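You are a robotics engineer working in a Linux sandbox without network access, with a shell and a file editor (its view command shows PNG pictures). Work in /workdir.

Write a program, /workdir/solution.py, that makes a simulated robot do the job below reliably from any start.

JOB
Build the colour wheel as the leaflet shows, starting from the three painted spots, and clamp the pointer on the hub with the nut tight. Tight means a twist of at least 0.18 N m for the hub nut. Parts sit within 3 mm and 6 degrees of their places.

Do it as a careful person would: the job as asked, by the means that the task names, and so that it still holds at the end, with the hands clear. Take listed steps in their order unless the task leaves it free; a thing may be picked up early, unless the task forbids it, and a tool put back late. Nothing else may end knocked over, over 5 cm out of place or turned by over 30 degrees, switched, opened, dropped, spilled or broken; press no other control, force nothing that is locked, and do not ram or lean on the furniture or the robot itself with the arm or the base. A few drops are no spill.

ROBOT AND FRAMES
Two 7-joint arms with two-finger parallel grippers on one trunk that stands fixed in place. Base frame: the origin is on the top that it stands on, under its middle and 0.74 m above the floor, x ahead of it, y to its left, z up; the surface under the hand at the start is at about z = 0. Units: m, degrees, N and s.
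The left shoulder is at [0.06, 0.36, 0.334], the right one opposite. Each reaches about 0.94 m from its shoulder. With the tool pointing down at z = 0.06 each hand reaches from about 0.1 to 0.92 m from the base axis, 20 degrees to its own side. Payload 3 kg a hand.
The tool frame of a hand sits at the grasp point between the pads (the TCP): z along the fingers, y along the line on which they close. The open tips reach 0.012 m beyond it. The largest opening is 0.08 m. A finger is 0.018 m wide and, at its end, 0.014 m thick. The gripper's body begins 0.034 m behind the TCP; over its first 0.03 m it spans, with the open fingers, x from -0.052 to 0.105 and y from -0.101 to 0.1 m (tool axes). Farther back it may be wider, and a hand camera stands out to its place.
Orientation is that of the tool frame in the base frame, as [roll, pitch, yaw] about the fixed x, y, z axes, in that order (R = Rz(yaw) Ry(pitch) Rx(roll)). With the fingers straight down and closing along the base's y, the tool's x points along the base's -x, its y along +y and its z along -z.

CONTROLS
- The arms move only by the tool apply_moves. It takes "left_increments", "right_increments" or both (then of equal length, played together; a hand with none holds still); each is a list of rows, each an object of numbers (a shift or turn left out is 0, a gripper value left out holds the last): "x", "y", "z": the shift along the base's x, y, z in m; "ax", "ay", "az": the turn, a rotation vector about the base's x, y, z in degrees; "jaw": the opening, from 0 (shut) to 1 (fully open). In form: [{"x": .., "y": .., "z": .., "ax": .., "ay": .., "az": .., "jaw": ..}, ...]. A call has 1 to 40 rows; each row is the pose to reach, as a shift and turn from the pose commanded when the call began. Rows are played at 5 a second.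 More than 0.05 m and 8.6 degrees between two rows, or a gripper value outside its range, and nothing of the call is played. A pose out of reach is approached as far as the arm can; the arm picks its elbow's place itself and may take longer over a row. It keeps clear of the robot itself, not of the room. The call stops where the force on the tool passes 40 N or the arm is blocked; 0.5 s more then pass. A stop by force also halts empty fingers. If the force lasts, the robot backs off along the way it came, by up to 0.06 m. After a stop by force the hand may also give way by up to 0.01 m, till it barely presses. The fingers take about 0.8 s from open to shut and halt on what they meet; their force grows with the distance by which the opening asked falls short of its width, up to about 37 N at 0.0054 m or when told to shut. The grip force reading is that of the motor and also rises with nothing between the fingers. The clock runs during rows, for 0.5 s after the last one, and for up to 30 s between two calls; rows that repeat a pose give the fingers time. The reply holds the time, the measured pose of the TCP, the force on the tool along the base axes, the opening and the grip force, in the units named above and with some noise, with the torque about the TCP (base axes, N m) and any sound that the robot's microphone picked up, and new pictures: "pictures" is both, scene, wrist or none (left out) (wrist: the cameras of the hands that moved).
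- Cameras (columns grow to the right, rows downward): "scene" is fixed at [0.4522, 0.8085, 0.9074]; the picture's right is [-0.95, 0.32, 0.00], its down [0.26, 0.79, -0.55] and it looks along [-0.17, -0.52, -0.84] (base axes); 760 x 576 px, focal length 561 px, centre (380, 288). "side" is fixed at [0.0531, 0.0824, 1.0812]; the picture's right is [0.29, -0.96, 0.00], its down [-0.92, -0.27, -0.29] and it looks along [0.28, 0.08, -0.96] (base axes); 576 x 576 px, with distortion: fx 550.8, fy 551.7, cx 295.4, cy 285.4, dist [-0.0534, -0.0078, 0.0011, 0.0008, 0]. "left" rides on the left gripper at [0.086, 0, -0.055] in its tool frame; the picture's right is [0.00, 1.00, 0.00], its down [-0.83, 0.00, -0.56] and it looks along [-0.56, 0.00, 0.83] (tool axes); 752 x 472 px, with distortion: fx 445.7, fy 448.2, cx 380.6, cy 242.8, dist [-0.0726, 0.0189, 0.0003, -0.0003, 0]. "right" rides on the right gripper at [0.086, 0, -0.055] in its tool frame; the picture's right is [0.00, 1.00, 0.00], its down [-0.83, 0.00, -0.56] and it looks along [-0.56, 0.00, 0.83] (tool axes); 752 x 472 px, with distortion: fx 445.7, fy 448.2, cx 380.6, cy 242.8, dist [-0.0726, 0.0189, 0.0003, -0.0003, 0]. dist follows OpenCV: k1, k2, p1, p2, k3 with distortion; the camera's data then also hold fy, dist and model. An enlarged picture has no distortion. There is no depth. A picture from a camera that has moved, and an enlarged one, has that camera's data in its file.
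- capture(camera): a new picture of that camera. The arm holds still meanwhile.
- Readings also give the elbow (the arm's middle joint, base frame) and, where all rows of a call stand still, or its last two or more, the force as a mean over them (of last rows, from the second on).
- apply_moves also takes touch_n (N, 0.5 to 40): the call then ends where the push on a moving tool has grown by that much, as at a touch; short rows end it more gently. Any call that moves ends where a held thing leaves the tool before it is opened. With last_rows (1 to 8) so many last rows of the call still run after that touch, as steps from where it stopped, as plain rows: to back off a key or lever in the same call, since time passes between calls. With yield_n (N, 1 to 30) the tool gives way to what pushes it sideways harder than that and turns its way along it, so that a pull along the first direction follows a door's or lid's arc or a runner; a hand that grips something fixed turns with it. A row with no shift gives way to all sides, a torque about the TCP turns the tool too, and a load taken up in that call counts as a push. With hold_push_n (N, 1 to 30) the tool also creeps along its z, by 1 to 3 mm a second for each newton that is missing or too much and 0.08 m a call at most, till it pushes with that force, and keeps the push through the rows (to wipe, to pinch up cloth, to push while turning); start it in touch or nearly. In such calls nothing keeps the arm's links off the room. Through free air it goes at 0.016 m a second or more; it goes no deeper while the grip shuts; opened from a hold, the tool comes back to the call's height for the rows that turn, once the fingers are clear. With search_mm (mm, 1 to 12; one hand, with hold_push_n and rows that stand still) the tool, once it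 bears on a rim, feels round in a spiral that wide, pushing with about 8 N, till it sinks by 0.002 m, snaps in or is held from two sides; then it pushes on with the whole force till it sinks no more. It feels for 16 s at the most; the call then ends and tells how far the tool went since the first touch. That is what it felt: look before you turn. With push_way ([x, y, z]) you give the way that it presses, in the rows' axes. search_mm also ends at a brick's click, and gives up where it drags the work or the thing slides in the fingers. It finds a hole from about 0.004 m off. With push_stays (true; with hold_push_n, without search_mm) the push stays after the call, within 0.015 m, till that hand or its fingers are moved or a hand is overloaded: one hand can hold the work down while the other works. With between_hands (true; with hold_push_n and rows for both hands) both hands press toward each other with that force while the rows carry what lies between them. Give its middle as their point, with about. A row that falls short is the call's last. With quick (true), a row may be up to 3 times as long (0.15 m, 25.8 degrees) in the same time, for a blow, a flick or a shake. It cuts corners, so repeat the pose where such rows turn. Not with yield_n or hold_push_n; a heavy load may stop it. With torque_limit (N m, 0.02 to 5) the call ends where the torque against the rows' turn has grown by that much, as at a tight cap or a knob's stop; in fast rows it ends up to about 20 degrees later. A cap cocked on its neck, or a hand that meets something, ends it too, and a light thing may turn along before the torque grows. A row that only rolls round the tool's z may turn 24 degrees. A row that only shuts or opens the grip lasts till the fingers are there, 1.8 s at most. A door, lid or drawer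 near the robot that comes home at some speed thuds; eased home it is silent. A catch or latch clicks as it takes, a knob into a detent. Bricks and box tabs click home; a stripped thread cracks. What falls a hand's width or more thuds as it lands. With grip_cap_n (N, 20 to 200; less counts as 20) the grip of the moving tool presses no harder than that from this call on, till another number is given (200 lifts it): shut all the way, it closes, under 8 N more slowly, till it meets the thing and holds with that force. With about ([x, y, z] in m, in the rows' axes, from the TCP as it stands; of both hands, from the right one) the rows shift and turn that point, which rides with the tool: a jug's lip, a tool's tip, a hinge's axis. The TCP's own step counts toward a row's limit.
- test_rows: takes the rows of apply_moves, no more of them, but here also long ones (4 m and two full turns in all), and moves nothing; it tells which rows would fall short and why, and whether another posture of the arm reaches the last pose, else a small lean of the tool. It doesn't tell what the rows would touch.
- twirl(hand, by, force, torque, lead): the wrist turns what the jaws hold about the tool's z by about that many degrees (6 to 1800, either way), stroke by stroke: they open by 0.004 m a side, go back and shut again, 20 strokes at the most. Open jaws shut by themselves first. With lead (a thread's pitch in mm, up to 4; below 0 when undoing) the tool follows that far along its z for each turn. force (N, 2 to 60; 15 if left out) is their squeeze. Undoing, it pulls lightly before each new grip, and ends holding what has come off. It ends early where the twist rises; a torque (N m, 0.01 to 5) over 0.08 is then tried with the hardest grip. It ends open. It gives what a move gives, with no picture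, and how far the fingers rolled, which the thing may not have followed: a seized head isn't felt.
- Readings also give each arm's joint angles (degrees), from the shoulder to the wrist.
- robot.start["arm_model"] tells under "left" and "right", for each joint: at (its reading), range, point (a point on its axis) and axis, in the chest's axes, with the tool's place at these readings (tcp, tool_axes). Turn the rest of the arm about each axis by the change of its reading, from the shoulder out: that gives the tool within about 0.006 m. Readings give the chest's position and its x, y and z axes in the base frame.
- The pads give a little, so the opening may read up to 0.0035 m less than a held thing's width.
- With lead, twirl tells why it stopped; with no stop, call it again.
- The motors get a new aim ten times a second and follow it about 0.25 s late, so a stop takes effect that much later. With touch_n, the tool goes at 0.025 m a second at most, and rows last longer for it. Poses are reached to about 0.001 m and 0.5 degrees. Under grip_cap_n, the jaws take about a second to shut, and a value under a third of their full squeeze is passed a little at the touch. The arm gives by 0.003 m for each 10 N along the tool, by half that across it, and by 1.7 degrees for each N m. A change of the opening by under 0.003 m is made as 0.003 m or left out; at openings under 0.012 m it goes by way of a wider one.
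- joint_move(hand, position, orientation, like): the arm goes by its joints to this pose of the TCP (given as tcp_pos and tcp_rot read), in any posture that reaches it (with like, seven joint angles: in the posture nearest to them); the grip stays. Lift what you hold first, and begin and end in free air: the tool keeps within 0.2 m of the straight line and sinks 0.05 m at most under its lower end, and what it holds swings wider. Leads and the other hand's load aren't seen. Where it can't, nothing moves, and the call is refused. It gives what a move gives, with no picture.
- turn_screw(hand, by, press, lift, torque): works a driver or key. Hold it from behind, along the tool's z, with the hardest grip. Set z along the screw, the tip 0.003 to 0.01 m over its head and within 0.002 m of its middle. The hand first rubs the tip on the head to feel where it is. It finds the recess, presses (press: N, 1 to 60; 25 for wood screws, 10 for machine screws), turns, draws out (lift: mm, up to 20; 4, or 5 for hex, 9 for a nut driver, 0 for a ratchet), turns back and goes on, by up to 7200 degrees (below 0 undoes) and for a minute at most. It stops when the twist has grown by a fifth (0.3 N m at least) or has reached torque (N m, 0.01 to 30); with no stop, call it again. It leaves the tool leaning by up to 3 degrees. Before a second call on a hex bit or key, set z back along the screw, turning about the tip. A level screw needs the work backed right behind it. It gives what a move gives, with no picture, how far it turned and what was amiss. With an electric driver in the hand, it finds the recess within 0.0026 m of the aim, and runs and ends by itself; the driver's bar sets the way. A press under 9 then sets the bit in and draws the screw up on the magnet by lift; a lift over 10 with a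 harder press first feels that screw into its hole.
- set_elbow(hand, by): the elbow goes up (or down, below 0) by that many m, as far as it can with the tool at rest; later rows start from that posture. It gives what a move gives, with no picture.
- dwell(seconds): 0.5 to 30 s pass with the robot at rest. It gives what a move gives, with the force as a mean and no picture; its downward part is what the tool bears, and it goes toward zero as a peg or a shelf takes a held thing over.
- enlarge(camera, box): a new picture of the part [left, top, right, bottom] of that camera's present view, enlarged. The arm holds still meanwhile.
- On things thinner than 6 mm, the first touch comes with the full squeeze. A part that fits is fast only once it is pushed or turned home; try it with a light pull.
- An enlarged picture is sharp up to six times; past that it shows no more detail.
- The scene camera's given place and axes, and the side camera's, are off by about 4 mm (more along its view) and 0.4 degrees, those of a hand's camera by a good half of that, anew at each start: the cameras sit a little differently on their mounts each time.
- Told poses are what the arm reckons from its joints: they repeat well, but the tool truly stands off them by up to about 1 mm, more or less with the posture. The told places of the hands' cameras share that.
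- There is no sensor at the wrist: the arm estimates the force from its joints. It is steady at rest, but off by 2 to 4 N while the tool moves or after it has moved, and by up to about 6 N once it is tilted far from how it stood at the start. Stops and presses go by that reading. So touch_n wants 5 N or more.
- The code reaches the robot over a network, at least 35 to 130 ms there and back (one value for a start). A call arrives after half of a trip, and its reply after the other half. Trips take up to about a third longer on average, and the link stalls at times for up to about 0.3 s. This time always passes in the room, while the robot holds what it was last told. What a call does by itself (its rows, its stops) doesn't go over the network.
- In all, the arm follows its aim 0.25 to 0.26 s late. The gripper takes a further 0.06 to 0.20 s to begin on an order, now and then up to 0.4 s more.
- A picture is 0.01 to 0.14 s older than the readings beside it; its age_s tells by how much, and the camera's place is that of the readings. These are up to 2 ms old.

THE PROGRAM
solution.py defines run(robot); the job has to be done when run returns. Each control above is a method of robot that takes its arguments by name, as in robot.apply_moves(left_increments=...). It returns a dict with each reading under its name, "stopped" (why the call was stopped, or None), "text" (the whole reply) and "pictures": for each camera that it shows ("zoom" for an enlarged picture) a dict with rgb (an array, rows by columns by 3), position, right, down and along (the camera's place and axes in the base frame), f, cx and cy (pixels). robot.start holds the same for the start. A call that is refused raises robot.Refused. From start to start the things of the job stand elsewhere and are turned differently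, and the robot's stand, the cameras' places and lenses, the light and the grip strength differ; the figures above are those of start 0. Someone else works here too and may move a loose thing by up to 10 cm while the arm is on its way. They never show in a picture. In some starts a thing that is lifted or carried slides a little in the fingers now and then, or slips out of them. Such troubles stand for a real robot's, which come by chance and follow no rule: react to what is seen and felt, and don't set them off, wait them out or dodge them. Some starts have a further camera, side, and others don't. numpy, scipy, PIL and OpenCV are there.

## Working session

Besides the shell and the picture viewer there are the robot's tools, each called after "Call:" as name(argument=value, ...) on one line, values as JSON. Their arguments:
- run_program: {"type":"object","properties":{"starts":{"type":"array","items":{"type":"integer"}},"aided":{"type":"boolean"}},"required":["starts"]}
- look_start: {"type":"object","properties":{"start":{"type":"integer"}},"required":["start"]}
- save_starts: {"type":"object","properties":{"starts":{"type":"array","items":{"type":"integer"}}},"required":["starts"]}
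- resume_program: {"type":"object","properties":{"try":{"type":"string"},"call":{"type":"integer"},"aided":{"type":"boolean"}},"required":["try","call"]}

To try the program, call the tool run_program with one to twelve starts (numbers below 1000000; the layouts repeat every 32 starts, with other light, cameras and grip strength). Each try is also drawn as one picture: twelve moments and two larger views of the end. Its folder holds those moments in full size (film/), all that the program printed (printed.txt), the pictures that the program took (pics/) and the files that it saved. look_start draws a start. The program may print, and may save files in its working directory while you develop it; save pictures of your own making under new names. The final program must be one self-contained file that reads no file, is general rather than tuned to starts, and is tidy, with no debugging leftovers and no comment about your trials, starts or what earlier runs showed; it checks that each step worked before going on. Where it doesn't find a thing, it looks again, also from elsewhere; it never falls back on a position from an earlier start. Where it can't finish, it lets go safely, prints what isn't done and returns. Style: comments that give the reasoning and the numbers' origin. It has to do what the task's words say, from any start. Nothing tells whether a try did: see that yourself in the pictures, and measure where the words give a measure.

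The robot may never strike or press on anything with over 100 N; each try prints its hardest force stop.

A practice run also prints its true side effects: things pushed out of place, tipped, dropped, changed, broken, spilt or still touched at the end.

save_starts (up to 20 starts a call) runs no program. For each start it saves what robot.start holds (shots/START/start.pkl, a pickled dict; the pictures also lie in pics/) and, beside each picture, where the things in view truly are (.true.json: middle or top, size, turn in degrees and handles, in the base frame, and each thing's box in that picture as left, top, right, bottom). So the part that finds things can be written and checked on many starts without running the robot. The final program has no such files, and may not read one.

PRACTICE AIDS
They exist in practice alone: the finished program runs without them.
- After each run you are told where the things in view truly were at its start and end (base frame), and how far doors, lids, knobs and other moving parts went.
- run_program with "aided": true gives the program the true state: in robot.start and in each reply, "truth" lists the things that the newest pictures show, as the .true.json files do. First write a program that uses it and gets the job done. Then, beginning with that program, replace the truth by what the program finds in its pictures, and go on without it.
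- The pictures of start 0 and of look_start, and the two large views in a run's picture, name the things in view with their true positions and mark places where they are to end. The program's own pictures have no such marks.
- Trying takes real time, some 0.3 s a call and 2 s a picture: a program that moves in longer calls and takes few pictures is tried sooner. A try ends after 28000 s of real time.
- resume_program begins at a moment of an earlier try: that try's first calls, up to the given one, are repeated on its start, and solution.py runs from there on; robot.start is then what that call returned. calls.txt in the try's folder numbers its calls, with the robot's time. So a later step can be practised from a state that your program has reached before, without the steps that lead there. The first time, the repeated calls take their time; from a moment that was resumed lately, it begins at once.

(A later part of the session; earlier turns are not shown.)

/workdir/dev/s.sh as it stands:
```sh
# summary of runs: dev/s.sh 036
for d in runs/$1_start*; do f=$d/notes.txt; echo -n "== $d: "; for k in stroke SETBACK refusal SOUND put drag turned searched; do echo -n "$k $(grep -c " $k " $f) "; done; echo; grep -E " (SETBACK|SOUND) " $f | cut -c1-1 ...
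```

View /workdir/runs/046_start1/film.png

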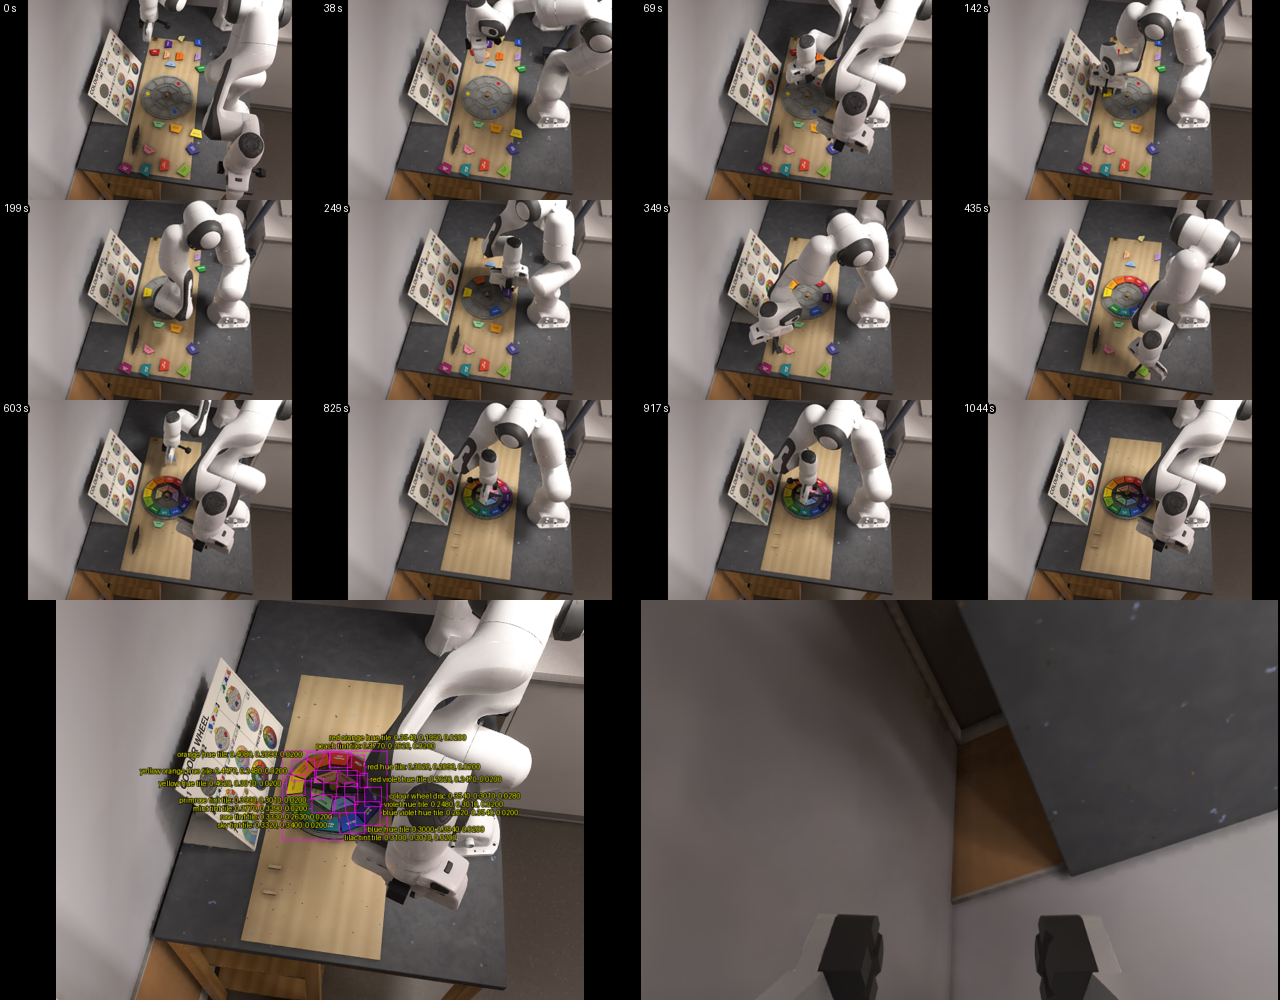

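Call:
run_program(starts=[3,20,29,0,4,5,7,9,10,12,13,14], aided=true)

```text
start 3: the program ran to its end; ended at 1035 s after 658 calls; force stops 1, the hardest at 40 N; side effects: none; picture: runs/048_start3/film.png
truly, at the start (base frame, m): colour wheel disc middle [0.352, 0.191, 0.028], turned -90.0 degrees; primrose tint tile middle [0.521, -0.091, 0.01], turned 152.0 degrees; peach tint tile middle [0.391, -0.107, 0.011], turned -90.0 degrees; rose tint tile middle [0.394, 0.487, 0.011], turned -90.0 degrees; lilac tint tile middle [0.201, -0.077, 0.011], turned -19.0 degrees; sky tint tile middle [0.237, -0.004, 0.011], turned 135.0 degrees; mint tint tile middle [0.306, 0.405, 0.011], turned -31.0 degrees; yellow hue tile middle [0.182, 0.398, 0.01], turned 97.0 degrees; yellow orange hue tile middle [0.314, 0.488, 0.011], turned -90.0 degrees; orange hue tile middle [0.476, -0.005, 0.011], turned 83.0 degrees; red orange hue tile middle [0.314, 0.58, 0.011], turned -90.0 degrees; red hue tile middle [0.324, -0.101, 0.011], turned 130.0 degrees; red violet hue tile middle [0.393, 0.395, 0.011], turned -90.0 degrees; violet hue tile middle [0.337, -0.201, 0.011], turned 69.0 degrees; blue violet hue tile middle [0.206, 0.496, 0.011], turned 36.0 degrees; blue hue tile middle [0.186, -0.24, 0.011], turned -41.0 degrees
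truly, at the end (base frame, m): colour wheel disc middle [0.352, 0.189, 0.028], turned -90.0 degrees; primrose tint tile middle [0.397, 0.189, 0.02], turned -91.0 degrees; peach tint tile middle [0.374, 0.15, 0.02], turned -150.0 degrees; rose tint tile middle [0.329, 0.15, 0.02], turned 150.0 degrees; lilac tint tile middle [0.307, 0.189, 0.02], turned 90.0 degrees; sky tint tile middle [0.329, 0.227, 0.02], turned 30.0 degrees; mint tint tile middle [0.375, 0.227, 0.02], turned -30.0 degrees; yellow hue tile middle [0.459, 0.188, 0.02], turned -90.0 degrees; yellow orange hue tile middle [0.445, 0.135, 0.02], turned -120.0 degrees; orange hue tile middle [0.405, 0.095, 0.02], turned -150.0 degrees; red orange hue tile middle [0.351, 0.081, 0.02], turned 180.0 degrees; red hue tile middle [0.298, 0.096, 0.02], turned 150.0 degrees; red violet hue tile middle [0.259, 0.135, 0.02], turned 120.0 degrees; violet hue tile middle [0.245, 0.189, 0.02], turned 89.0 degrees; blue violet hue tile middle [0.259, 0.242, 0.02], turned 60.0 degrees; blue hue tile middle [0.299, 0.282, 0.02], turned 30.0 degrees
real 1539 cpu 125 pictures 113 seated 20 tight True grip 25.6

start 20: the program ran to its end; ended at 1079 s after 677 calls; force stops 1, the hardest at 40 N; side effects: none; picture: runs/048_start20/film.png
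truly, at the start (base frame, m): colour wheel disc middle [0.305, 0.3, 0.028], turned -90.0 degrees; primrose tint tile middle [0.265, -0.089, 0.011], turned -90.0 degrees; peach tint tile middle [0.362, 0.072, 0.011], turned 154.0 degrees; rose tint tile middle [0.363, 0.573, 0.011], turned 19.0 degrees; lilac tint tile middle [0.142, 0.024, 0.011], turned -122.0 degrees; sky tint tile middle [0.367, -0.137, 0.011], turned 64.0 degrees; mint tint tile middle [0.281, 0.502, 0.011], turned -152.0 degrees; yellow hue tile middle [0.167, 0.499, 0.011], turned -62.0 degrees; yellow orange hue tile middle [0.265, 0.597, 0.011], turned -90.0 degrees; orange hue tile middle [0.248, 0.03, 0.011], turned -41.0 degrees; red orange hue tile middle [0.265, 0.689, 0.011], turned -90.0 degrees; red hue tile middle [0.464, -0.053, 0.011], turned -51.0 degrees; red violet hue tile middle [0.178, 0.695, 0.011], turned 13.0 degrees; violet hue tile middle [0.351, -0.022, 0.011], turned -114.0 degrees; blue violet hue tile middle [0.338, 0.681, 0.011], turned 75.0 degrees; blue hue tile middle [0.169, -0.109, 0.011], turned -117.0 degrees
truly, at the end (base frame, m): colour wheel disc middle [0.306, 0.301, 0.028], turned -110.0 degrees; primrose tint tile middle [0.348, 0.285, 0.02], turned -110.0 degrees; peach tint tile middle [0.314, 0.257, 0.02], turned -170.0 degrees; rose tint tile middle [0.272, 0.272, 0.02], turned 130.0 degrees; lilac tint tile middle [0.264, 0.316, 0.02], turned 70.0 degrees; sky tint tile middle [0.299, 0.344, 0.02], turned 11.0 degrees; mint tint tile middle [0.34, 0.33, 0.02], turned -50.0 degrees; yellow hue tile middle [0.407, 0.265, 0.02], turned -110.0 degrees; yellow orange hue tile middle [0.376, 0.219, 0.02], turned -140.0 degrees; orange hue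 tile middle [0.326, 0.195, 0.02], turned -170.0 degrees; red orange hue tile middle [0.27, 0.2, 0.02], turned 160.0 degrees; red hue tile middle [0.225, 0.232, 0.02], turned 130.0 degrees; red violet hue tile middle [0.201, 0.282, 0.02], turned 100.0 degrees; violet hue tile middle [0.205, 0.337, 0.02], turned 70.0 degrees; blue violet hue tile middle [0.237, 0.383, 0.02], turned 40.0 degrees; blue hue tile middle [0.287, 0.406, 0.02], turned 10.0 degrees
real 1554 cpu 107 pictures 112 seated 20 tight True grip 26.7

start 29: the program ran to its end; ended at 1011 s after 628 calls; force stops 0; side effects: none; picture: runs/048_start29/film.png
truly, at the start (base frame, m): colour wheel disc middle [0.355, 0.2, 0.028], turned -90.0 degrees; primrose tint tile middle [0.294, -0.231, 0.011], turned -106.0 degrees; peach tint tile middle [0.432, -0.11, 0.011], turned -85.0 degrees; rose tint tile middle [0.395, 0.615, 0.011], turned 121.0 degrees; lilac tint tile middle [0.327, -0.084, 0.011], turned -93.0 degrees; sky tint tile middle [0.371, -0.218, 0.011], turned 53.0 degrees; mint tint tile middle [0.238, 0.407, 0.011], turned -165.0 degrees; yellow hue tile middle [0.18, 0.481, 0.01], turned -144.0 degrees; yellow orange hue tile middle [0.271, 0.484, 0.011], turned -8.0 degrees; orange hue tile middle [0.525, -0.174, 0.01], turned -148.0 degrees; red orange hue tile middle [0.315, 0.589, 0.011], turned -90.0 degrees; red hue tile middle [0.411, 0.001, 0.011], turned 23.0 degrees; red violet hue tile middle [0.395, 0.405, 0.011], turned -90.0 degrees; violet hue tile middle [0.256, -0.083, 0.011], turned -154.0 degrees; blue violet hue tile middle [0.374, 0.502, 0.011], turned -94.0 degrees; blue hue tile middle [0.209, -0.223, 0.011], turned 22.0 degrees
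truly, at the end (base frame, m): colour wheel disc middle [0.354, 0.201, 0.028], turned -90.0 degrees; primrose tint tile middle [0.399, 0.201, 0.02], turned -90.0 degrees; peach tint tile middle [0.376, 0.162, 0.02], turned -150.0 degrees; rose tint tile middle [0.332, 0.163, 0.02], turned 150.0 degrees; lilac tint tile middle [0.31, 0.202, 0.02], turned 90.0 degrees; sky tint tile middle [0.332, 0.24, 0.02], turned 30.0 degrees; mint tint tile middle [0.376, 0.24, 0.02], turned -30.0 degrees; yellow hue tile middle [0.461, 0.201, 0.02], turned -90.0 degrees; yellow orange hue tile middle [0.447, 0.147, 0.02], turned -120.0 degrees; orange hue tile middle [0.407, 0.108, 0.02], turned -150.0 degrees; red orange hue tile middle [0.354, 0.094, 0.02], turned 180.0 degrees; red hue tile middle [0.3, 0.108, 0.02], turned 150.0 degrees; red violet hue tile middle [0.261, 0.148, 0.02], turned 120.0 degrees; violet hue tile middle [0.247, 0.202, 0.02], turned 90.0 degrees; blue violet hue tile middle [0.262, 0.255, 0.02], turned 60.0 degrees; blue hue tile middle [0.301, 0.294, 0.02], turned 30.0 degrees
real 1465 cpu 109 pictures 110 seated 20 tight True grip 37.8

start 0: the program ran to its end; ended at 1013 s after 648 calls; force stops 0; side effects: none; picture: runs/048_start0/film.png
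truly, at the start (base frame, m): colour wheel disc middle [0.355, 0.2, 0.028], turned -90.0 degrees; primrose tint tile middle [0.423, -0.235, 0.011], turned -173.0 degrees; peach tint tile middle [0.395, -0.097, 0.011], turned -90.0 degrees; rose tint tile middle [0.395, 0.497, 0.011], turned -90.0 degrees; lilac tint tile middle [0.504, -0.14, 0.011], turned -131.0 degrees; sky tint tile middle [0.462, 0.014, 0.011], turned -12.0 degrees; mint tint tile middle [0.315, 0.405, 0.011], turned -90.0 degrees; yellow hue tile middle [0.247, 0.394, 0.011], turned 87.0 degrees; yellow orange hue tile middle [0.315, 0.497, 0.011], turned -90.0 degrees; orange hue tile middle [0.315, -0.097, 0.011], turned -90.0 degrees; red orange hue tile middle [0.315, 0.589, 0.011], turned -90.0 degrees; red hue tile middle [0.378, -0.016, 0.011], turned -92.0 degrees; red violet hue tile middle [0.395, 0.405, 0.011], turned -90.0 degrees; violet hue tile middle [0.422, -0.165, 0.011], turned -2.0 degrees; blue violet hue tile middle [0.235, 0.497, 0.011], turned -90.0 degrees; blue hue tile middle [0.208, -0.161, 0.011], turned -134.0 degrees
truly, at the end (base frame, m): colour wheel disc middle [0.357, 0.202, 0.028], turned -109.0 degrees; primrose tint tile middle [0.399, 0.188, 0.02], turned -109.0 degrees; peach tint tile middle [0.365, 0.158, 0.02], turned -169.0 degrees; rose tint tile middle [0.323, 0.173, 0.02], turned 131.0 degrees; lilac tint tile middle [0.315, 0.217, 0.02], turned 71.0 degrees; sky tint tile middle [0.349, 0.246, 0.02], turned 10.0 degrees; mint tint tile middle [0.391, 0.231, 0.02], turned -50.0 degrees; yellow hue tile middle [0.458, 0.167, 0.02], turned -109.0 degrees; yellow orange hue tile middle [0.427, 0.121, 0.02], turned -139.0 degrees; orange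 hue tile middle [0.376, 0.097, 0.02], turned -169.0 degrees; red orange hue tile middle [0.321, 0.101, 0.02], turned 161.0 degrees; red hue tile middle [0.275, 0.133, 0.02], turned 130.0 degrees; red violet hue tile middle [0.252, 0.182, 0.02], turned 100.0 degrees; violet hue tile middle [0.256, 0.238, 0.02], turned 70.0 degrees; blue violet hue tile middle [0.287, 0.284, 0.02], turned 41.0 degrees; blue hue tile middle [0.337, 0.307, 0.02], turned 11.0 degrees
real 1456 cpu 104 pictures 114 seated 20 tight True grip 37.9

start 4: the program ran to its end; ended at 1250 s after 861 calls; force stops 0; side effects: none; picture: runs/048_start4/film.png
truly, at the start (base frame, m): colour wheel disc middle [0.305, 0.25, 0.028], turned -90.0 degrees; primrose tint tile middle [0.431, -0.007, 0.011], turned 50.0 degrees; peach tint tile middle [0.306, -0.031, 0.011], turned -156.0 degrees; rose tint tile middle [0.31, 0.573, 0.011], turned -2.0 degrees; lilac tint tile middle [0.128, -0.063, 0.009], turned -126.0 degrees; sky tint tile middle [0.265, 0.045, 0.011], turned -90.0 degrees; mint tint tile middle [0.265, 0.455, 0.011], turned -90.0 degrees; yellow hue tile middle [0.185, 0.455, 0.011], turned -90.0 degrees; yellow orange hue tile middle [0.422, 0.671, 0.011], turned -161.0 degrees; orange hue tile middle [0.465, -0.093, 0.011], turned 86.0 degrees; red orange hue tile middle [0.27, 0.673, 0.011], turned -178.0 degrees; red hue tile middle [0.345, 0.045, 0.011], turned -90.0 degrees; red violet hue tile middle [0.345, 0.455, 0.011], turned -90.0 degrees; violet hue tile middle [0.359, -0.184, 0.011], turned 5.0 degrees; blue violet hue tile middle [0.161, 0.547, 0.011], turned -157.0 degrees; blue hue tile middle [0.231, -0.193, 0.01], turned -14.0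 degrees
truly, at the end (base frame, m): colour wheel disc middle [0.302, 0.252, 0.028], turned -92.0 degrees; primrose tint tile middle [0.346, 0.251, 0.02], turned -92.0 degrees; peach tint tile middle [0.323, 0.213, 0.02], turned -152.0 degrees; rose tint tile middle [0.278, 0.215, 0.02], turned 147.0 degrees; lilac tint tile middle [0.258, 0.255, 0.02], turned 88.0 degrees; sky tint tile middle [0.281, 0.292, 0.02], turned 28.0 degrees; mint tint tile middle [0.326, 0.29, 0.02], turned -32.0 degrees; yellow hue tile middle [0.409, 0.248, 0.02], turned -92.0 degrees; yellow orange hue tile middle [0.392, 0.195, 0.02], turned -122.0 degrees; orange hue tile middle [0.351, 0.158, 0.02], turned -152.0 degrees; red orange hue tile middle [0.298, 0.146, 0.02], turned 178.0 degrees; red hue tile middle [0.245, 0.162, 0.02], turned 148.0 degrees; red violet hue tile middle [0.207, 0.203, 0.02], turned 118.0 degrees; violet hue tile middle [0.195, 0.257, 0.02], turned 88.0 degrees; blue violet hue tile middle [0.212, 0.31, 0.02], turned 58.0 degrees; blue hue tile middle [0.252, 0.347, 0.02], turned 28.0 degrees
real 1679 cpu 118 pictures 115 seated 20 tight True grip 44.0

start 5: the program ran to its end; ended at 1062 s after 646 calls; force stops 0; side effects: none; picture: runs/048_start5/film.png
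truly, at the start (base frame, m): colour wheel disc middle [0.355, 0.3, 0.028], turned -90.0 degrees; primrose tint tile middle [0.5, -0.105, 0.011], turned 156.0 degrees; peach tint tile middle [0.358, 0.003, 0.011], turned 88.0 degrees; rose tint tile middle [0.5, 0.714, 0.011], turned 5.0 degrees; lilac tint tile middle [0.267, 0.003, 0.011], turned 159.0 degrees; sky tint tile middle [0.338, -0.092, 0.011], turned 83.0 degrees; mint tint tile middle [0.312, 0.534, 0.011], turned -62.0 degrees; yellow hue tile middle [0.228, 0.515, 0.011], turned -43.0 degrees; yellow orange hue tile middle [0.407, 0.646, 0.011], turned 158.0 degrees; orange hue tile middle [0.509, -0.015, 0.011], turned 30.0 degrees; red orange hue tile middle [0.315, 0.689, 0.011], turned -90.0 degrees; red hue tile middle [0.395, 0.095, 0.011], turned -90.0 degrees; red violet hue tile middle [0.395, 0.505, 0.011], turned -90.0 degrees; violet hue tile middle [0.405, -0.149, 0.009], turned -175.0 degrees; blue violet hue tile middle [0.21, 0.604, 0.011], turned -167.0 degrees; blue hue tile middle [0.234, -0.145, 0.01], turned -92.0 degrees
truly, at the end (base frame, m): colour wheel disc middle [0.357, 0.3, 0.028], turned -82.0 degrees; primrose tint tile middle [0.401, 0.307, 0.02], turned -82.0 degrees; peach tint tile middle [0.385, 0.265, 0.02], turned -142.0 degrees; rose tint tile middle [0.34, 0.259, 0.02], turned 158.0 degrees; lilac tint tile middle [0.313, 0.294, 0.02], turned 98.0 degrees; sky tint tile middle [0.33, 0.336, 0.02], turned 38.0 degrees; mint tint tile middle [0.374, 0.341, 0.02], turned -22.0 degrees; yellow hue tile middle [0.463, 0.315, 0.02], turned -82.0 degrees; yellow orange hue tile middle [0.456, 0.26, 0.02], turned -112.0 degrees; orange hue tile middle [0.423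, 0.216, 0.02], turned -142.0 degrees; red orange hue tile middle [0.372, 0.195, 0.02], turned -172.0 degrees; red hue tile middle [0.317, 0.201, 0.02], turned 158.0 degrees; red violet hue tile middle [0.273, 0.234, 0.02], turned 128.0 degrees; violet hue tile middle [0.251, 0.286, 0.02], turned 98.0 degrees; blue violet hue tile middle [0.258, 0.341, 0.02], turned 68.0 degrees; blue hue tile middle [0.291, 0.384, 0.02], turned 38.0 degrees
real 1519 cpu 100 pictures 111 seated 20 tight True grip 23.9

start 7: the program ran to its end; ended at 1015 s after 642 calls; force stops 0; side effects: none; picture: runs/048_start7/film.png
truly, at the start (base frame, m): colour wheel disc middle [0.34, 0.296, 0.028], turned -90.0 degrees; primrose tint tile middle [0.304, -0.142, 0.011], turned -77.0 degrees; peach tint tile middle [0.487, -0.065, 0.011], turned -156.0 degrees; rose tint tile middle [0.372, 0.578, 0.011], turned 172.0 degrees; lilac tint tile middle [0.226, -0.01, 0.011], turned 165.0 degrees; sky tint tile middle [0.299, 0.091, 0.011], turned -90.0 degrees; mint tint tile middle [0.301, 0.501, 0.011], turned -90.0 degrees; yellow hue tile middle [0.182, 0.508, 0.011], turned -158.0 degrees; yellow orange hue tile middle [0.386, 0.683, 0.011], turned 145.0 degrees; orange hue tile middle [0.299, -0.001, 0.011], turned -90.0 degrees; red orange hue tile middle [0.293, 0.72, 0.011], turned 3.0 degrees; red hue tile middle [0.376, 0.044, 0.011], turned -166.0 degrees; red violet hue tile middle [0.381, 0.501, 0.011], turned -90.0 degrees; violet hue tile middle [0.394, -0.151, 0.01], turned -13.0 degrees; blue violet hue tile middle [0.183, 0.596, 0.011], turned -55.0 degrees; blue hue tile middle [0.186, -0.09, 0.011], turned -18.0 degrees
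truly, at the end (base frame, m): colour wheel disc middle [0.338, 0.298, 0.028], turned -98.0 degrees; primrose tint tile middle [0.381, 0.292, 0.02], turned -98.0 degrees; peach tint tile middle [0.354, 0.257, 0.02], turned -158.0 degrees; rose tint tile middle [0.31, 0.264, 0.02], turned 142.0 degrees; lilac tint tile middle [0.294, 0.305, 0.02], turned 81.0 degrees; sky tint tile middle [0.321, 0.34, 0.02], turned 22.0 degrees; mint tint tile middle [0.366, 0.333, 0.02], turned -39.0 degrees; yellow hue tile middle [0.444, 0.282, 0.02], turned -98.0 degrees; yellow orange hue tile middle [0.422, 0.232, 0.02], turned -128.0 degrees; orange hue tile middle [0.377, 0.199, 0.02], turned -158.0 degrees; red orange hue tile middle [0.322, 0.192, 0.02], turned 171.0 degrees; red hue tile middle [0.271, 0.214, 0.02], turned 142.0 degrees; red violet hue tile middle [0.238, 0.259, 0.02], turned 112.0 degrees; violet hue tile middle [0.232, 0.314, 0.02], turned 82.0 degrees; blue violet hue tile middle [0.253, 0.364, 0.02], turned 52.0 degrees; blue hue tile middle [0.298, 0.398, 0.02], turned 22.0 degrees
real 1488 cpu 104 pictures 111 seated 20 tight True grip 43.8

start 9: the program ran to its end; ended at 987 s after 617 calls; force stops 1, the hardest at 40 N; side effects: none; picture: runs/048_start9/film.png
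truly, at the start (base frame, m): colour wheel disc middle [0.355, 0.25, 0.028], turned -90.0 degrees; primrose tint tile middle [0.315, -0.139, 0.011], turned -90.0 degrees; peach tint tile middle [0.185, -0.083, 0.01], turned 6.0 degrees; rose tint tile middle [0.457, 0.674, 0.011], turned 89.0 degrees; lilac tint tile middle [0.216, -0.022, 0.011], turned 177.0 degrees; sky tint tile middle [0.353, 0.048, 0.011], turned -74.0 degrees; mint tint tile middle [0.315, 0.455, 0.011], turned -90.0 degrees; yellow hue tile middle [0.253, 0.474, 0.011], turned 173.0 degrees; yellow orange hue tile middle [0.315, 0.547, 0.011], turned -90.0 degrees; orange hue tile middle [0.472, 0.007, 0.011], turned 20.0 degrees; red orange hue tile middle [0.315, 0.639, 0.011], turned -90.0 degrees; red hue tile middle [0.31, -0.046, 0.011], turned 110.0 degrees; red violet hue tile middle [0.395, 0.455, 0.011], turned -90.0 degrees; violet hue tile middle [0.401, -0.094, 0.011], turned -177.0 degrees; blue violet hue tile middle [0.235, 0.547, 0.011], turned -90.0 degrees; blue hue tile middle [0.241, -0.167, 0.011], turned -95.0 degrees
truly, at the end (base frame, m): colour wheel disc middle [0.357, 0.25, 0.028], turned -109.0 degrees; primrose tint tile middle [0.399, 0.235, 0.02], turned -109.0 degrees; peach tint tile middle [0.366, 0.206, 0.02], turned -169.0 degrees; rose tint tile middle [0.323, 0.221, 0.02], turned 130.0 degrees; lilac tint tile middle [0.315, 0.264, 0.02], turned 71.0 degrees; sky tint tile middle [0.349, 0.293, 0.02], turned 11.0 degrees; mint tint tile middle [0.391, 0.278, 0.02], turned -50.0 degrees; yellow hue tile middle [0.458, 0.214, 0.02], turned -110.0 degrees; yellow orange hue tile middle [0.427, 0.168, 0.02], turned -139.0 degrees; orange hue tile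 middle [0.377, 0.145, 0.02], turned -170.0 degrees; red orange hue tile middle [0.321, 0.148, 0.02], turned 160.0 degrees; red hue tile middle [0.276, 0.18, 0.02], turned 131.0 degrees; red violet hue tile middle [0.252, 0.23, 0.02], turned 100.0 degrees; violet hue tile middle [0.256, 0.286, 0.02], turned 70.0 degrees; blue violet hue tile middle [0.287, 0.331, 0.02], turned 41.0 degrees; blue hue tile middle [0.337, 0.355, 0.02], turned 11.0 degrees
real 1430 cpu 101 pictures 108 seated 20 tight True grip 34.7

start 10: the program ran to its end; ended at 980 s after 609 calls; force stops 0; side effects: none; picture: runs/048_start10/film.png
truly, at the start (base frame, m): colour wheel disc middle [0.355, 0.2, 0.028], turned -90.0 degrees; primrose tint tile middle [0.332, -0.236, 0.011], turned -103.0 degrees; peach tint tile middle [0.517, -0.141, 0.011], turned -78.0 degrees; rose tint tile middle [0.395, 0.497, 0.011], turned -90.0 degrees; lilac tint tile middle [0.224, -0.106, 0.011], turned 32.0 degrees; sky tint tile middle [0.475, -0.015, 0.011], turned 144.0 degrees; mint tint tile middle [0.315, 0.405, 0.011], turned -90.0 degrees; yellow hue tile middle [0.235, 0.405, 0.011], turned -90.0 degrees; yellow orange hue tile middle [0.315, 0.497, 0.011], turned -90.0 degrees; orange hue tile middle [0.365, -0.093, 0.011], turned 176.0 degrees; red orange hue tile middle [0.315, 0.589, 0.011], turned -90.0 degrees; red hue tile middle [0.328, -0.016, 0.011], turned -8.0 degrees; red violet hue tile middle [0.395, 0.405, 0.011], turned -90.0 degrees; violet hue tile middle [0.452, -0.221, 0.011], turned -157.0 degrees; blue violet hue tile middle [0.235, 0.497, 0.011], turned -90.0 degrees; blue hue tile middle [0.185, -0.249, 0.01], turned -165.0 degrees
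truly, at the end (base frame, m): colour wheel disc middle [0.355, 0.202, 0.028], turned -109.0 degrees; primrose tint tile middle [0.397, 0.188, 0.02], turned -108.0 degrees; peach tint tile middle [0.364, 0.158, 0.02], turned -169.0 degrees; rose tint tile middle [0.322, 0.173, 0.02], turned 131.0 degrees; lilac tint tile middle [0.313, 0.217, 0.02], turned 71.0 degrees; sky tint tile middle [0.347, 0.246, 0.02], turned 11.0 degrees; mint tint tile middle [0.389, 0.232, 0.02], turned -50.0 degrees; yellow hue tile middle [0.456, 0.168, 0.02], turned -109.0 degrees; yellow orange hue tile middle [0.426, 0.122, 0.02], turned -138.0 degrees; orange hue tile middle [0.376, 0.098, 0.02], turned -169.0 degrees; red orange hue tile middle [0.321, 0.101, 0.02], turned 162.0 degrees; red hue tile middle [0.275, 0.132, 0.02], turned 131.0 degrees; red violet hue tile middle [0.251, 0.181, 0.02], turned 101.0 degrees; violet hue tile middle [0.254, 0.237, 0.02], turned 71.0 degrees; blue violet hue tile middle [0.285, 0.283, 0.02], turned 41.0 degrees; blue hue tile middle [0.335, 0.308, 0.02], turned 11.0 degrees
real 1434 cpu 100 pictures 111 seated 20 tight True grip 25.8

start 12: the program ran to its end; ended at 985 s after 617 calls; force stops 0; side effects: none; picture: runs/048_start12/film.png
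truly, at the start (base frame, m): colour wheel disc middle [0.355, 0.2, 0.028], turned -90.0 degrees; primrose tint tile middle [0.306, -0.227, 0.011], turned -43.0 degrees; peach tint tile middle [0.379, -0.096, 0.011], turned 125.0 degrees; rose tint tile middle [0.395, 0.497, 0.011], turned -90.0 degrees; lilac tint tile middle [0.245, -0.097, 0.011], turned 147.0 degrees; sky tint tile middle [0.496, -0.163, 0.011], turned 123.0 degrees; mint tint tile middle [0.315, 0.405, 0.011], turned -90.0 degrees; yellow hue tile middle [0.235, 0.405, 0.011], turned -90.0 degrees; yellow orange hue tile middle [0.332, 0.498, 0.011], turned -122.0 degrees; orange hue tile middle [0.315, -0.097, 0.011], turned -90.0 degrees; red orange hue tile middle [0.315, 0.589, 0.011], turned -90.0 degrees; red hue tile middle [0.453, -0.078, 0.011], turned 74.0 degrees; red violet hue tile middle [0.395, 0.405, 0.011], turned -90.0 degrees; violet hue tile middle [0.406, -0.2, 0.011], turned -89.0 degrees; blue violet hue tile middle [0.235, 0.497, 0.011], turned -90.0 degrees; blue hue tile middle [0.199, -0.195, 0.011], turned -158.0 degrees
truly, at the end (base frame, m): colour wheel disc middle [0.355, 0.2, 0.028], turned -90.0 degrees; primrose tint tile middle [0.399, 0.2, 0.02], turned -90.0 degrees; peach tint tile middle [0.377, 0.161, 0.02], turned -150.0 degrees; rose tint tile middle [0.332, 0.162, 0.02], turned 150.0 degrees; lilac tint tile middle [0.31, 0.2, 0.02], turned 90.0 degrees; sky tint tile middle [0.332, 0.239, 0.02], turned 30.0 degrees; mint tint tile middle [0.377, 0.239, 0.02], turned -30.0 degrees; yellow hue tile middle [0.461, 0.2, 0.02], turned -90.0 degrees; yellow orange hue tile middle [0.447, 0.146, 0.02], turned -120.0 degrees; orange hue tile middle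 [0.408, 0.107, 0.02], turned -150.0 degrees; red orange hue tile middle [0.354, 0.093, 0.02], turned 180.0 degrees; red hue tile middle [0.301, 0.107, 0.02], turned 150.0 degrees; red violet hue tile middle [0.262, 0.146, 0.02], turned 120.0 degrees; violet hue tile middle [0.248, 0.2, 0.02], turned 90.0 degrees; blue violet hue tile middle [0.262, 0.253, 0.02], turned 60.0 degrees; blue hue tile middle [0.301, 0.292, 0.02], turned 30.0 degrees
real 1415 cpu 106 pictures 114 seated 20 tight True grip 25.9

start 13: the program ran to its end; ended at 1027 s after 613 calls; force stops 0; side effects: none; picture: runs/048_start13/film.png
truly, at the start (base frame, m): colour wheel disc middle [0.355, 0.2, 0.028], turned -90.0 degrees; primrose tint tile middle [0.207, -0.237, 0.011], turned 33.0 degrees; peach tint tile middle [0.418, -0.162, 0.011], turned -152.0 degrees; rose tint tile middle [0.395, 0.497, 0.011], turned -90.0 degrees; lilac tint tile middle [0.178, -0.106, 0.009], turned -95.0 degrees; sky tint tile middle [0.315, -0.005, 0.011], turned -90.0 degrees; mint tint tile middle [0.184, 0.596, 0.009], turned 89.0 degrees; yellow hue tile middle [0.235, 0.405, 0.011], turned -90.0 degrees; yellow orange hue tile middle [0.5, 0.609, 0.011], turned 168.0 degrees; orange hue tile middle [0.306, -0.12, 0.011], turned 4.0 degrees; red orange hue tile middle [0.315, 0.589, 0.011], turned -90.0 degrees; red hue tile middle [0.395, -0.005, 0.011], turned -90.0 degrees; red violet hue tile middle [0.395, 0.405, 0.011], turned -90.0 degrees; violet hue tile middle [0.501, -0.133, 0.011], turned 175.0 degrees; blue violet hue tile middle [0.235, 0.497, 0.011], turned -90.0 degrees; blue hue tile middle [0.377, -0.248, 0.009], turned 1.0 degrees
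truly, at the end (base frame, m): colour wheel disc middle [0.355, 0.201, 0.028], turned -90.0 degrees; primrose tint tile middle [0.4, 0.202, 0.02], turned -90.0 degrees; peach tint tile middle [0.377, 0.163, 0.02], turned -150.0 degrees; rose tint tile middle [0.333, 0.162, 0.02], turned 150.0 degrees; lilac tint tile middle [0.311, 0.201, 0.02], turned 89.0 degrees; sky tint tile middle [0.333, 0.24, 0.02], turned 30.0 degrees; mint tint tile middle [0.377, 0.24, 0.02], turned -30.0 degrees; yellow hue tile middle [0.462, 0.201, 0.02], turned -90.0 degrees; yellow orange hue tile middle [0.447, 0.148, 0.02], turned -120.0 degrees; orange hue tile middle [0.408, 0.109, 0.02], turned -150.0 degrees; red orange hue tile middle [0.354, 0.094, 0.02], turned 180.0 degrees; red hue tile middle [0.301, 0.109, 0.02], turned 150.0 degrees; red violet hue tile middle [0.262, 0.148, 0.02], turned 120.0 degrees; violet hue tile middle [0.248, 0.202, 0.02], turned 90.0 degrees; blue violet hue tile middle [0.263, 0.255, 0.02], turned 60.0 degrees; blue hue tile middle [0.302, 0.294, 0.02], turned 30.0 degrees
real 1451 cpu 105 pictures 110 seated 20 tight True grip 27.9

start 14: the program ran to its end; ended at 1259 s after 718 calls; force stops 0; side effects: none; picture: runs/048_start14/film.png
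truly, at the start (base frame, m): colour wheel disc middle [0.355, 0.2, 0.028], turned -90.0 degrees; primrose tint tile middle [0.462, -0.249, 0.009], turned -66.0 degrees; peach tint tile middle [0.527, -0.121, 0.01], turned -152.0 degrees; rose tint tile middle [0.411, 0.496, 0.011], turned -17.0 degrees; lilac tint tile middle [0.211, -0.099, 0.011], turned -30.0 degrees; sky tint tile middle [0.315, -0.005, 0.011], turned -90.0 degrees; mint tint tile middle [0.327, 0.394, 0.011], turned -127.0 degrees; yellow hue tile middle [0.243, 0.413, 0.011], turned -40.0 degrees; yellow orange hue tile middle [0.315, 0.497, 0.011], turned -90.0 degrees; orange hue tile middle [0.353, -0.125, 0.011], turned 142.0 degrees; red orange hue tile middle [0.314, 0.627, 0.011], turned 130.0 degrees; red hue tile middle [0.384, -0.041, 0.011], turned -172.0 degrees; red violet hue tile middle [0.411, 0.4, 0.011], turned -107.0 degrees; violet hue tile middle [0.32, -0.243, 0.01], turned 139.0 degrees; blue violet hue tile middle [0.193, 0.507, 0.011], turned -122.0 degrees; blue hue tile middle [0.203, -0.176, 0.011], turned 157.0 degrees
truly, at the end (base frame, m): colour wheel disc middle [0.357, 0.202, 0.028], turned -110.0 degrees; primrose tint tile middle [0.399, 0.186, 0.02], turned -110.0 degrees; peach tint tile middle [0.365, 0.158, 0.02], turned -170.0 degrees; rose tint tile middle [0.323, 0.173, 0.02], turned 130.0 degrees; lilac tint tile middle [0.315, 0.217, 0.02], turned 70.0 degrees; sky tint tile middle [0.349, 0.246, 0.02], turned 11.0 degrees; mint tint tile middle [0.392, 0.23, 0.02], turned -50.0 degrees; yellow hue tile middle [0.458, 0.166, 0.02], turned -109.0 degrees; yellow orange hue tile middle [0.426, 0.12, 0.02], turned -140.0 degrees; orange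 hue tile middle [0.377, 0.097, 0.02], turned -170.0 degrees; red orange hue tile middle [0.321, 0.101, 0.02], turned 161.0 degrees; red hue tile middle [0.276, 0.133, 0.02], turned 130.0 degrees; red violet hue tile middle [0.252, 0.182, 0.02], turned 100.0 degrees; violet hue tile middle [0.257, 0.238, 0.02], turned 70.0 degrees; blue violet hue tile middle [0.288, 0.284, 0.02], turned 40.0 degrees; blue hue tile middle [0.338, 0.308, 0.02], turned 11.0 degrees
real 1779 cpu 229 pictures 132 seated 20 tight True grip 34.0
```

```bash
cd /workdir && sh dev/s.sh 048; grep -H " stopped " runs/048_start*/notes.txt | grep -i -v "touch\|torque\|twist" | cut -c1-250 | head -20; cp -r src dev/src_048
```

```text
== runs/048_start0: stroke 22 SETBACK 2 refusal 24 SOUND 0 put 1 drag 0 turned 1 searched 0 
234 402s c76 SETBACK why=a part slipped out of the fingers
239 414s c77 SETBACK why=the blue-violet is not in its place
== runs/048_start10: stroke 22 SETBACK 0 refusal 8 SOUND 0 put 2 drag 0 turned 1 searched 0 
== runs/048_start12: stroke 21 SETBACK 1 refusal 19 SOUND 0 put 1 drag 0 turned 0 searched 0 
407 669s c99 SETBACK why=a part slipped out of the fingers
== runs/048_start13: stroke 21 SETBACK 0 refusal 21 SOUND 0 put 2 drag 0 turned 0 searched 0 
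== runs/048_start14: stroke 22 SETBACK 4 refusal 34 SOUND 0 put 1 drag 0 turned 1 searched 0 
61 138s c50 SETBACK why=a part slipped out of the fingers
100 314s c145 SETBACK why=the blue is not to be found
181 447s c162 SETBACK why=a part slipped out of the fingers
186 455s c164 SETBACK why=the orange is not in its place
== runs/048_start20: stroke 21 SETBACK 0 refusal 33 SOUND 0 put 1 drag 0 turned 3 searched 0 
== runs/048_start29: stroke 22 SETBACK 1 refusal 22 SOUND 0 put 1 drag 0 turned 0 searched 0 
156 296s c64 SETBACK why=a part slipped out of the fingers
== runs/048_start3: stroke 22 SETBACK 1 refusal 39 SOUND 0 put 2 drag 1 turned 0 searched 0 
190 373s c91 SETBACK why=the fingers did not get down over the yellow-orange
== runs/048_start4: stroke 21 SETBACK 0 refusal 157 SOUND 0 put 2 drag 0 turned 4 searched 0 
== runs/048_start5: stroke 22 SETBACK 0 refusal 24 SOUND 0 put 1 drag 0 turned 2 searched 0 
== runs/048_start7: stroke 21 SETBACK 1 refusal 31 SOUND 0 put 0 drag 0 turned 2 searched 0 
85 182s c53 SETBACK why=a part slipped out of the fingers
== runs/048_start9: stroke 22 SETBACK 1 refusal 18 SOUND 0 put 0 drag 0 turned 1 searched 0 
220 400s c70 SETBACK why=a part slipped out of the fingers
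runs/048_start0/notes.txt:99 199s c59 stopped why=stopped in row 9 (left hand): the force on the tool changed by as much as was asked; the commanded pose now lies on the row's line, as far along as the tool got
runs/048_start0/notes.txt:169 304s c67 stopped why=stopped in row 3 (left hand): the force on the tool changed by as much as was asked; the commanded pose now lies on the row's line, as far along as the tool got
runs/048_start0/notes.txt:233 398s c76 stopped why=stopped in row 3 (left hand): the held thing left the tool; the commanded pose is now the measured one
runs/048_start0/notes.txt:434 714s c102 stopped why=stopped in row 6 (left hand): the force on the tool changed by as much as was asked; the commanded pose now lies on the row's line, as far along as the tool got
runs/048_start10/notes.txt:69 159s c53 stopped why=stopped in row 9 (right hand): the force on the tool changed by as much as was asked; the commanded pose now lies on the row's line, as far along as the tool got
runs/048_start10/notes.txt:112 233s c62 stopped why=stopped in row 9 (left hand): the force on the tool changed by as much as was asked; the commanded pose now lies on the row's line, as far along as the tool got
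runs/048_start10/notes.txt:234 414s c76 stopped why=stopped in row 3 (left hand): the force on the tool changed by as much as was asked; the commanded pose now lies on the row's line, as far along as the tool got
runs/048_start10/notes.txt:266 467s c80 stopped why=stopped in row 3 (left hand): the force on the tool changed by as much as was asked; the commanded pose now lies on the row's line, as far along as the tool got
runs/048_start10/notes.txt:404 661s c95 stopped why=stopped in row 9 (left hand): the force on the tool changed by as much as was asked; the commanded pose now lies on the row's line, as far along as the tool got
runs/048_start10/notes.txt:422 685s c98 stopped why=stopped in row 7 (left hand): the force on the tool changed by as much as was asked; the commanded pose now lies on the row's line, as far along as the tool got
runs/048_start12/notes.txt:89 193s c60 stopped why=stopped in row 9 (left hand): the force on the tool changed by as much as was asked; the commanded pose now lies on the row's line, as far along as the tool got
runs/048_start12/notes.txt:387 644s c97 stopped why=stopped in row 5 (left hand): the force on the tool changed by as much as was asked; the commanded pose now lies on the row's line, as far along as the tool got
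runs/048_start12/notes.txt:391 648s c97 stopped why=stopped in row 4 (left hand): the force on the tool changed by as much as was asked; the commanded pose now lies on the row's line, as far along as the tool got
runs/048_start12/notes.txt:407 669s c99 stopped why=stopped in row 3 (left hand): the held thing left the tool; the commanded pose is now the measured one
runs/048_start12/notes.txt:426 700s c103 stopped why=stopped in row 5 (right hand): the force on the tool changed by as much as was asked; the commanded pose now lies on the row's line, as far along as the tool got
runs/048_start12/notes.txt:430 705s c104 stopped why=stopped in row 6 (right hand): the force on the tool changed by as much as was asked; the commanded pose now lies on the row's line, as far along as the tool got
runs/048_start13/notes.txt:258 473s c81 stopped why=stopped in row 9 (left hand): the force on the tool changed by as much as was asked; the commanded pose now lies on the row's line, as far along as the tool got
runs/048_start13/notes.txt:422 730s c103 stopped why=stopped in row 6 (left hand): the force on the tool changed by as much as was asked; the commanded pose now lies on the row's line, as far along as the tool got
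runs/048_start14/notes.txt:61 138s c50 stopped why=stopped (right hand): the held thing left the tool; the commanded pose is now the measured one
runs/048_start14/notes.txt:120 353s c155 stopped why=stopped in row 9 (left hand): the force on the tool changed by as much as was asked; the commanded pose now lies on the row's line, as far along as the tool got
```

```bash
cd /workdir && cat src/00_head.py src/10_kin.py src/20_room.py
```

```text
"""Build the colour wheel: 18 tiles into the disc's pockets, then the pointer and the nut.

All measuring is done with the hand cameras, by fitting models of the parts to the pictures.
Poses are 4 x 4 matrices in the base frame; lengths are in metres and angles in degrees.
"""
import itertools
from collections import Counter
from contextlib import suppress
from dataclasses import dataclass, replace

import cv2
import numpy as np
from scipy import ndimage
from scipy.optimize import least_squares, linear_sum_assignment
from scipy.spatial import ConvexHull
from scipy.spatial.transform import Rotation


class Stuck(Exception):
    """The job cannot be carried on; the message says why."""


class Setback(Exception):
    """A move or a grip did not work out: take stock and plan anew."""


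# ---------------------------------------------------------------------------- geometry

X, Y, Z = np.eye(3)
inv = np.linalg.inv


def unit(v):
    return v / np.maximum(np.linalg.norm(v, axis=-1, keepdims=True), 1e-12)


def dot(a, b):
    return np.sum(a * b, axis=-1)


def wrap(degrees, period=360.0):
    return (degrees + period / 2) % period - period / 2


def turn(axis, degrees):
    """Rotation matrices about one unit axis, for one angle or an array of them."""
    a = np.radians(np.asarray(degrees, float))[..., None, None]
    k = np.cross(np.eye(3), axis)
    return np.eye(3) + np.sin(a) * k + (1 - np.cos(a)) * (k @ k)


def angle_about(axis, a, b):
    """The turn about an axis that brings vector a round to vector b."""
    return np.degrees(np.arctan2(dot(axis, np.cross(a, b)),
                                 dot(a, b) - dot(axis, a) * dot(axis, b)))


def frame(position=(0, 0, 0), rot=np.eye(3)):
    pose = np.eye(4)
    pose[:3, :3], pose[:3, 3] = rot, position
    return pose


def spin(degrees, axis=Z):
    return frame(rot=turn(axis, degrees))


def screw(step):
    """The pose for a shift (first three numbers) and a rotation vector in degrees (last three)."""
    return frame(step[:3], cv2.Rodrigues(np.radians(step[3:6]))[0])


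def unscrew(pose):
    return np.r_[pose[:3, 3], Rotation.from_matrix(pose[:3, :3]).as_rotvec(degrees=True)]


def place(pose, points):
    return np.asarray(points, float) @ pose[:3, :3].T + pose[:3, 3]


def place_at_each(poses, points):
    poses = np.asarray(poses)
    return points @ poses[:, :3, :3].transpose(0, 2, 1) + poses[:, None, :3, 3]


def raised(pose, height):
    return frame(height * Z) @ pose


def heading(pose):
    return np.degrees(np.arctan2(pose[1, 0], pose[0, 0]))


def levelled(pose, height=None):
    """The level pose with the same place and heading, at the same or another height."""
    return frame((*pose[:2, 3], pose[2, 3] if height is None else height)) @ spin(heading(pose))


def slant(pose):
    """How far a pose's z axis is from the vertical."""
    return np.degrees(np.arccos(min(abs(pose[2, 2]), 1.0)))


def distance(a, b):
    return np.linalg.norm(a[:3, 3] - b[:3, 3])


def ring(radius, count, start=0.0):
    """Corners of a regular polygon in the plane z = 0, anticlockwise."""
    return radius * turn(Z, start + np.arange(count) * 360 / count)[:, :, 0]


def lattice(xs, ys, zs):
    return np.array(list(itertools.product(xs, ys, zs)), float)


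# ---------------------------------------------------------------------------- kinematics

class Chain:
    """Forward and closed-form inverse kinematics of one arm, from robot.start["arm_model"]."""

    def __init__(self, model, chest, chest_axes):
        axes = np.array(chest_axes, float)
        self.at = np.array(model["at"], float)
        self.low, self.high = np.array(model["range"], float).T
        self.points = chest + np.array(model["point"], float) @ axes
        self.axes = unit(np.array(model["axis"], float) @ axes)
        self.tcp = chest + np.array(model["tcp"], float) @ axes
        tool = (np.array(model["tool_axes"], float) @ axes).T
        self.tool = Rotation.from_matrix(tool).as_matrix()
        self.shoulder, self.elbow, self.wrist = self.points[[1, 3, 5]]
        self.upper = np.linalg.norm(self.elbow - self.shoulder)
        self.fore = np.linalg.norm(self.wrist - self.elbow)

    def links(self, q):
        """For postures q (n x 7): how each link has moved since the start (n x 7 x 4 x 4)."""
        q = np.atleast_2d(q)
        moved = np.tile(np.eye(4), (len(q), 7, 1, 1))
        for j in range(7):
            own = turn(self.axes[j], q[:, j] - self.at[j])
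            moved[:, j, :3, :3], moved[:, j, :3, 3] = own, self.points[j] - own @ self.points[j]
            if j:
                moved[:, j] = moved[:, j - 1] @ moved[:, j]
        return moved

    def forward(self, q):
        return self.links(q)[:, 6] @ frame(self.tcp, self.tool)

    def inverse(self, pose, step=2.0):
        """All postures for a tool pose, sampled over the one free motion of seven joints.

        The pose and a value of joint 7 fix the wrist. Its distance from the shoulder gives
        joint 4, the direction to the shoulder joints 5 and 6, and what is left joints 1 to 3.
        """
        ax = self.axes
        hand = pose[:3, :3] @ self.tool.T
        q7 = np.arange(self.low[6] + 1, self.high[6], step)
        back7 = turn(ax[6], self.at[6] - q7)
        offset = self.points[6] + back7 @ (self.wrist - self.points[6]) - self.tcp
        wrist = pose[:3, 3] + offset @ hand.T
        span = np.linalg.norm(self.shoulder - wrist, axis=1)
        cosine = (self.upper ** 2 + self.fore ** 2 - span ** 2) / (2 * self.upper * self.fore)
        keep = np.abs(cosine) < 1
        q7, link6, wrist = q7[keep], hand @ back7[keep], wrist[keep]
        bend = angle_about(ax[3], self.shoulder - self.elbow, self.wrist - self.elbow)
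        d4 = np.sign(bend) * np.degrees(np.arccos(cosine[keep])) - bend
        seen4 = self.elbow + turn(ax[3], -d4) @ (self.shoulder - self.elbow) - self.wrist
        seen6 = np.einsum("nji,nj->ni", link6, self.shoulder - wrist)
        found = []
        for d5, d6, ok in two_turns(ax[4], ax[5], unit(seen6), unit(seen4)):
            link3 = link6 @ turn(ax[5], -d6) @ turn(ax[4], -d5) @ turn(ax[3], -d4)
            for d1, d2, fine in two_turns(ax[0], ax[1], ax[2], link3 @ ax[2]):
                rest = turn(ax[1], -d2) @ turn(ax[0], -d1) @ link3
                d3 = angle_about(ax[2], ax[3], rest @ ax[3])
                q = self.at + np.stack([d1, d2, d3, d4, d5, d6, q7 - self.at[6]], 1)
                found.append(q[ok & fine])
        middle = (self.low + self.high) / 2
        q = middle + wrap(np.concatenate(found) - middle)
        return q[self.slack(q) > 0]

    def slack(self, q):
        """Degrees left to the nearest joint limit."""
        return np.minimum(q - self.low, self.high - q).min(-1)


def two_turns(first, second, start, goal):
    """Both pairs of angles with turn(first) @ turn(second) @ start = goal, for square axes."""
    a, b = dot(goal, first), dot(start, second)
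    rest = 1 - a * a - b * b
    for sign in (1, -1):
        between = (a[..., None] * first + np.asarray(b)[..., None] * second
                   + sign * np.sqrt(np.maximum(rest, 0))[..., None] * np.cross(first, second))
        yield angle_about(first, between, goal), angle_about(second, start, between), rest > 0


# ---------------------------------------------------------------------------- obstacles

class Solid:
    """A convex obstacle, the hull of some corners, grown by a margin."""

    def __init__(self, corners, margin=0.0):
        self.planes = np.unique(ConvexHull(corners).equations.round(6), axis=0)
        self.margin = margin
        self.low, self.high = np.min(corners, 0), np.max(corners, 0)

    def gap(self, points):
        return (points @ self.planes[:, :3].T + self.planes[:, 3]).max(-1) - self.margin


class Rod:
    """An obstacle made of all points within a radius of a line piece."""

    def __init__(self, start, end, radius):
        self.start, self.along = np.array(start, float), np.subtract(end, start)
        self.margin = radius
        self.low, self.high = np.minimum(start, end), np.maximum(start, end)

    def gap(self, points):
        share = np.clip((points - self.start) @ self.along / dot(self.along, self.along), 0, 1)
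        return np.linalg.norm(points - self.start - share[..., None] * self.along, axis=-1) - self.margin


AMPLE = 0.03  # gaps wider than this are all equally good


def gaps_to(room, points, radii=0.0):
    """For each obstacle, its smallest gap to each row of balls (rows x balls x 3), at most AMPLE."""
    radii = np.broadcast_to(radii, points.shape[:2])
    low, high = points - (radii + AMPLE)[..., None], points + (radii + AMPLE)[..., None]
    gaps = np.full((len(room), len(points)), AMPLE)
    for least, thing in zip(gaps, room):
        near = ((high > thing.low - thing.margin) & (low < thing.high + thing.margin)).all(-1)
        if near.any():
            np.minimum.at(least, np.nonzero(near)[0], thing.gap(points[near]) - radii[near])
    return gaps


# The robot's own camera mast and its foot bracket stand between the arms and lean backwards.
MAST = [Rod((0.01, 0, 0), (0.01, 0, 0.05), 0.055), Rod((0.02, 0, 0), (-0.2, 0, 1.1), 0.06),
        Rod((0.055, 0, 0.105), (-0.1, 0, 0.105), 0.04)]
# The arms stay near the table. It stands in a corner, with a wall from 0.68 m to the right on.
FENCE = [Solid(lattice((-2, 2), (0.92, 2), (-1, 2))), Solid(lattice((-2, 2), (-2, -0.63), (-1, 2))),
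         Solid(lattice((-2, -0.28), (-2, 2), (-1, 2)))]

# Points on the hand in the tool frame: palm, body, the box on its back and the camera.
HAND = np.concatenate([
    lattice((-0.02, 0, 0.02), np.linspace(-0.092, 0.092, 11), [-0.034]),
    lattice((-0.024, 0.024), np.linspace(-0.101, 0.101, 9), (-0.043, -0.075, -0.11)),
    lattice((-0.052,), (-0.015, 0.015), (-0.045, -0.083)),
    lattice((0.045, 0.07, 0.105), (-0.014, 0.014), (-0.048, -0.082))])
TIP = 0.012      # the finger tips lie this far beyond the TCP
PAD = 0.009      # half the width of a finger's end
FULL_JAW = 0.08
# One finger, its pad in the plane y = 0: 18 x 14.3 mm at the tip, thicker towards the palm.
FINGER = np.concatenate([
    lattice(np.linspace(-PAD, PAD, 5), np.linspace(0, 0.0143, 4), [TIP]),
    lattice((-PAD, 0, PAD), (0, 0.0143), [-0.0055]),
    lattice((-0.0105, 0, 0.0105), (0, 0.0253), (-0.022, -0.034))])


def fingers(opening):
    one = FINGER + opening / 2 * Y
    return one, one * (1, -1, 1)


def hand_points(opening, load=None):
    return np.concatenate([HAND, *fingers(opening)] + ([] if load is None else [load]))


def hand_clearance(room, poses, points):
    return gaps_to(room, place_at_each(poses, points)).min(0)
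```

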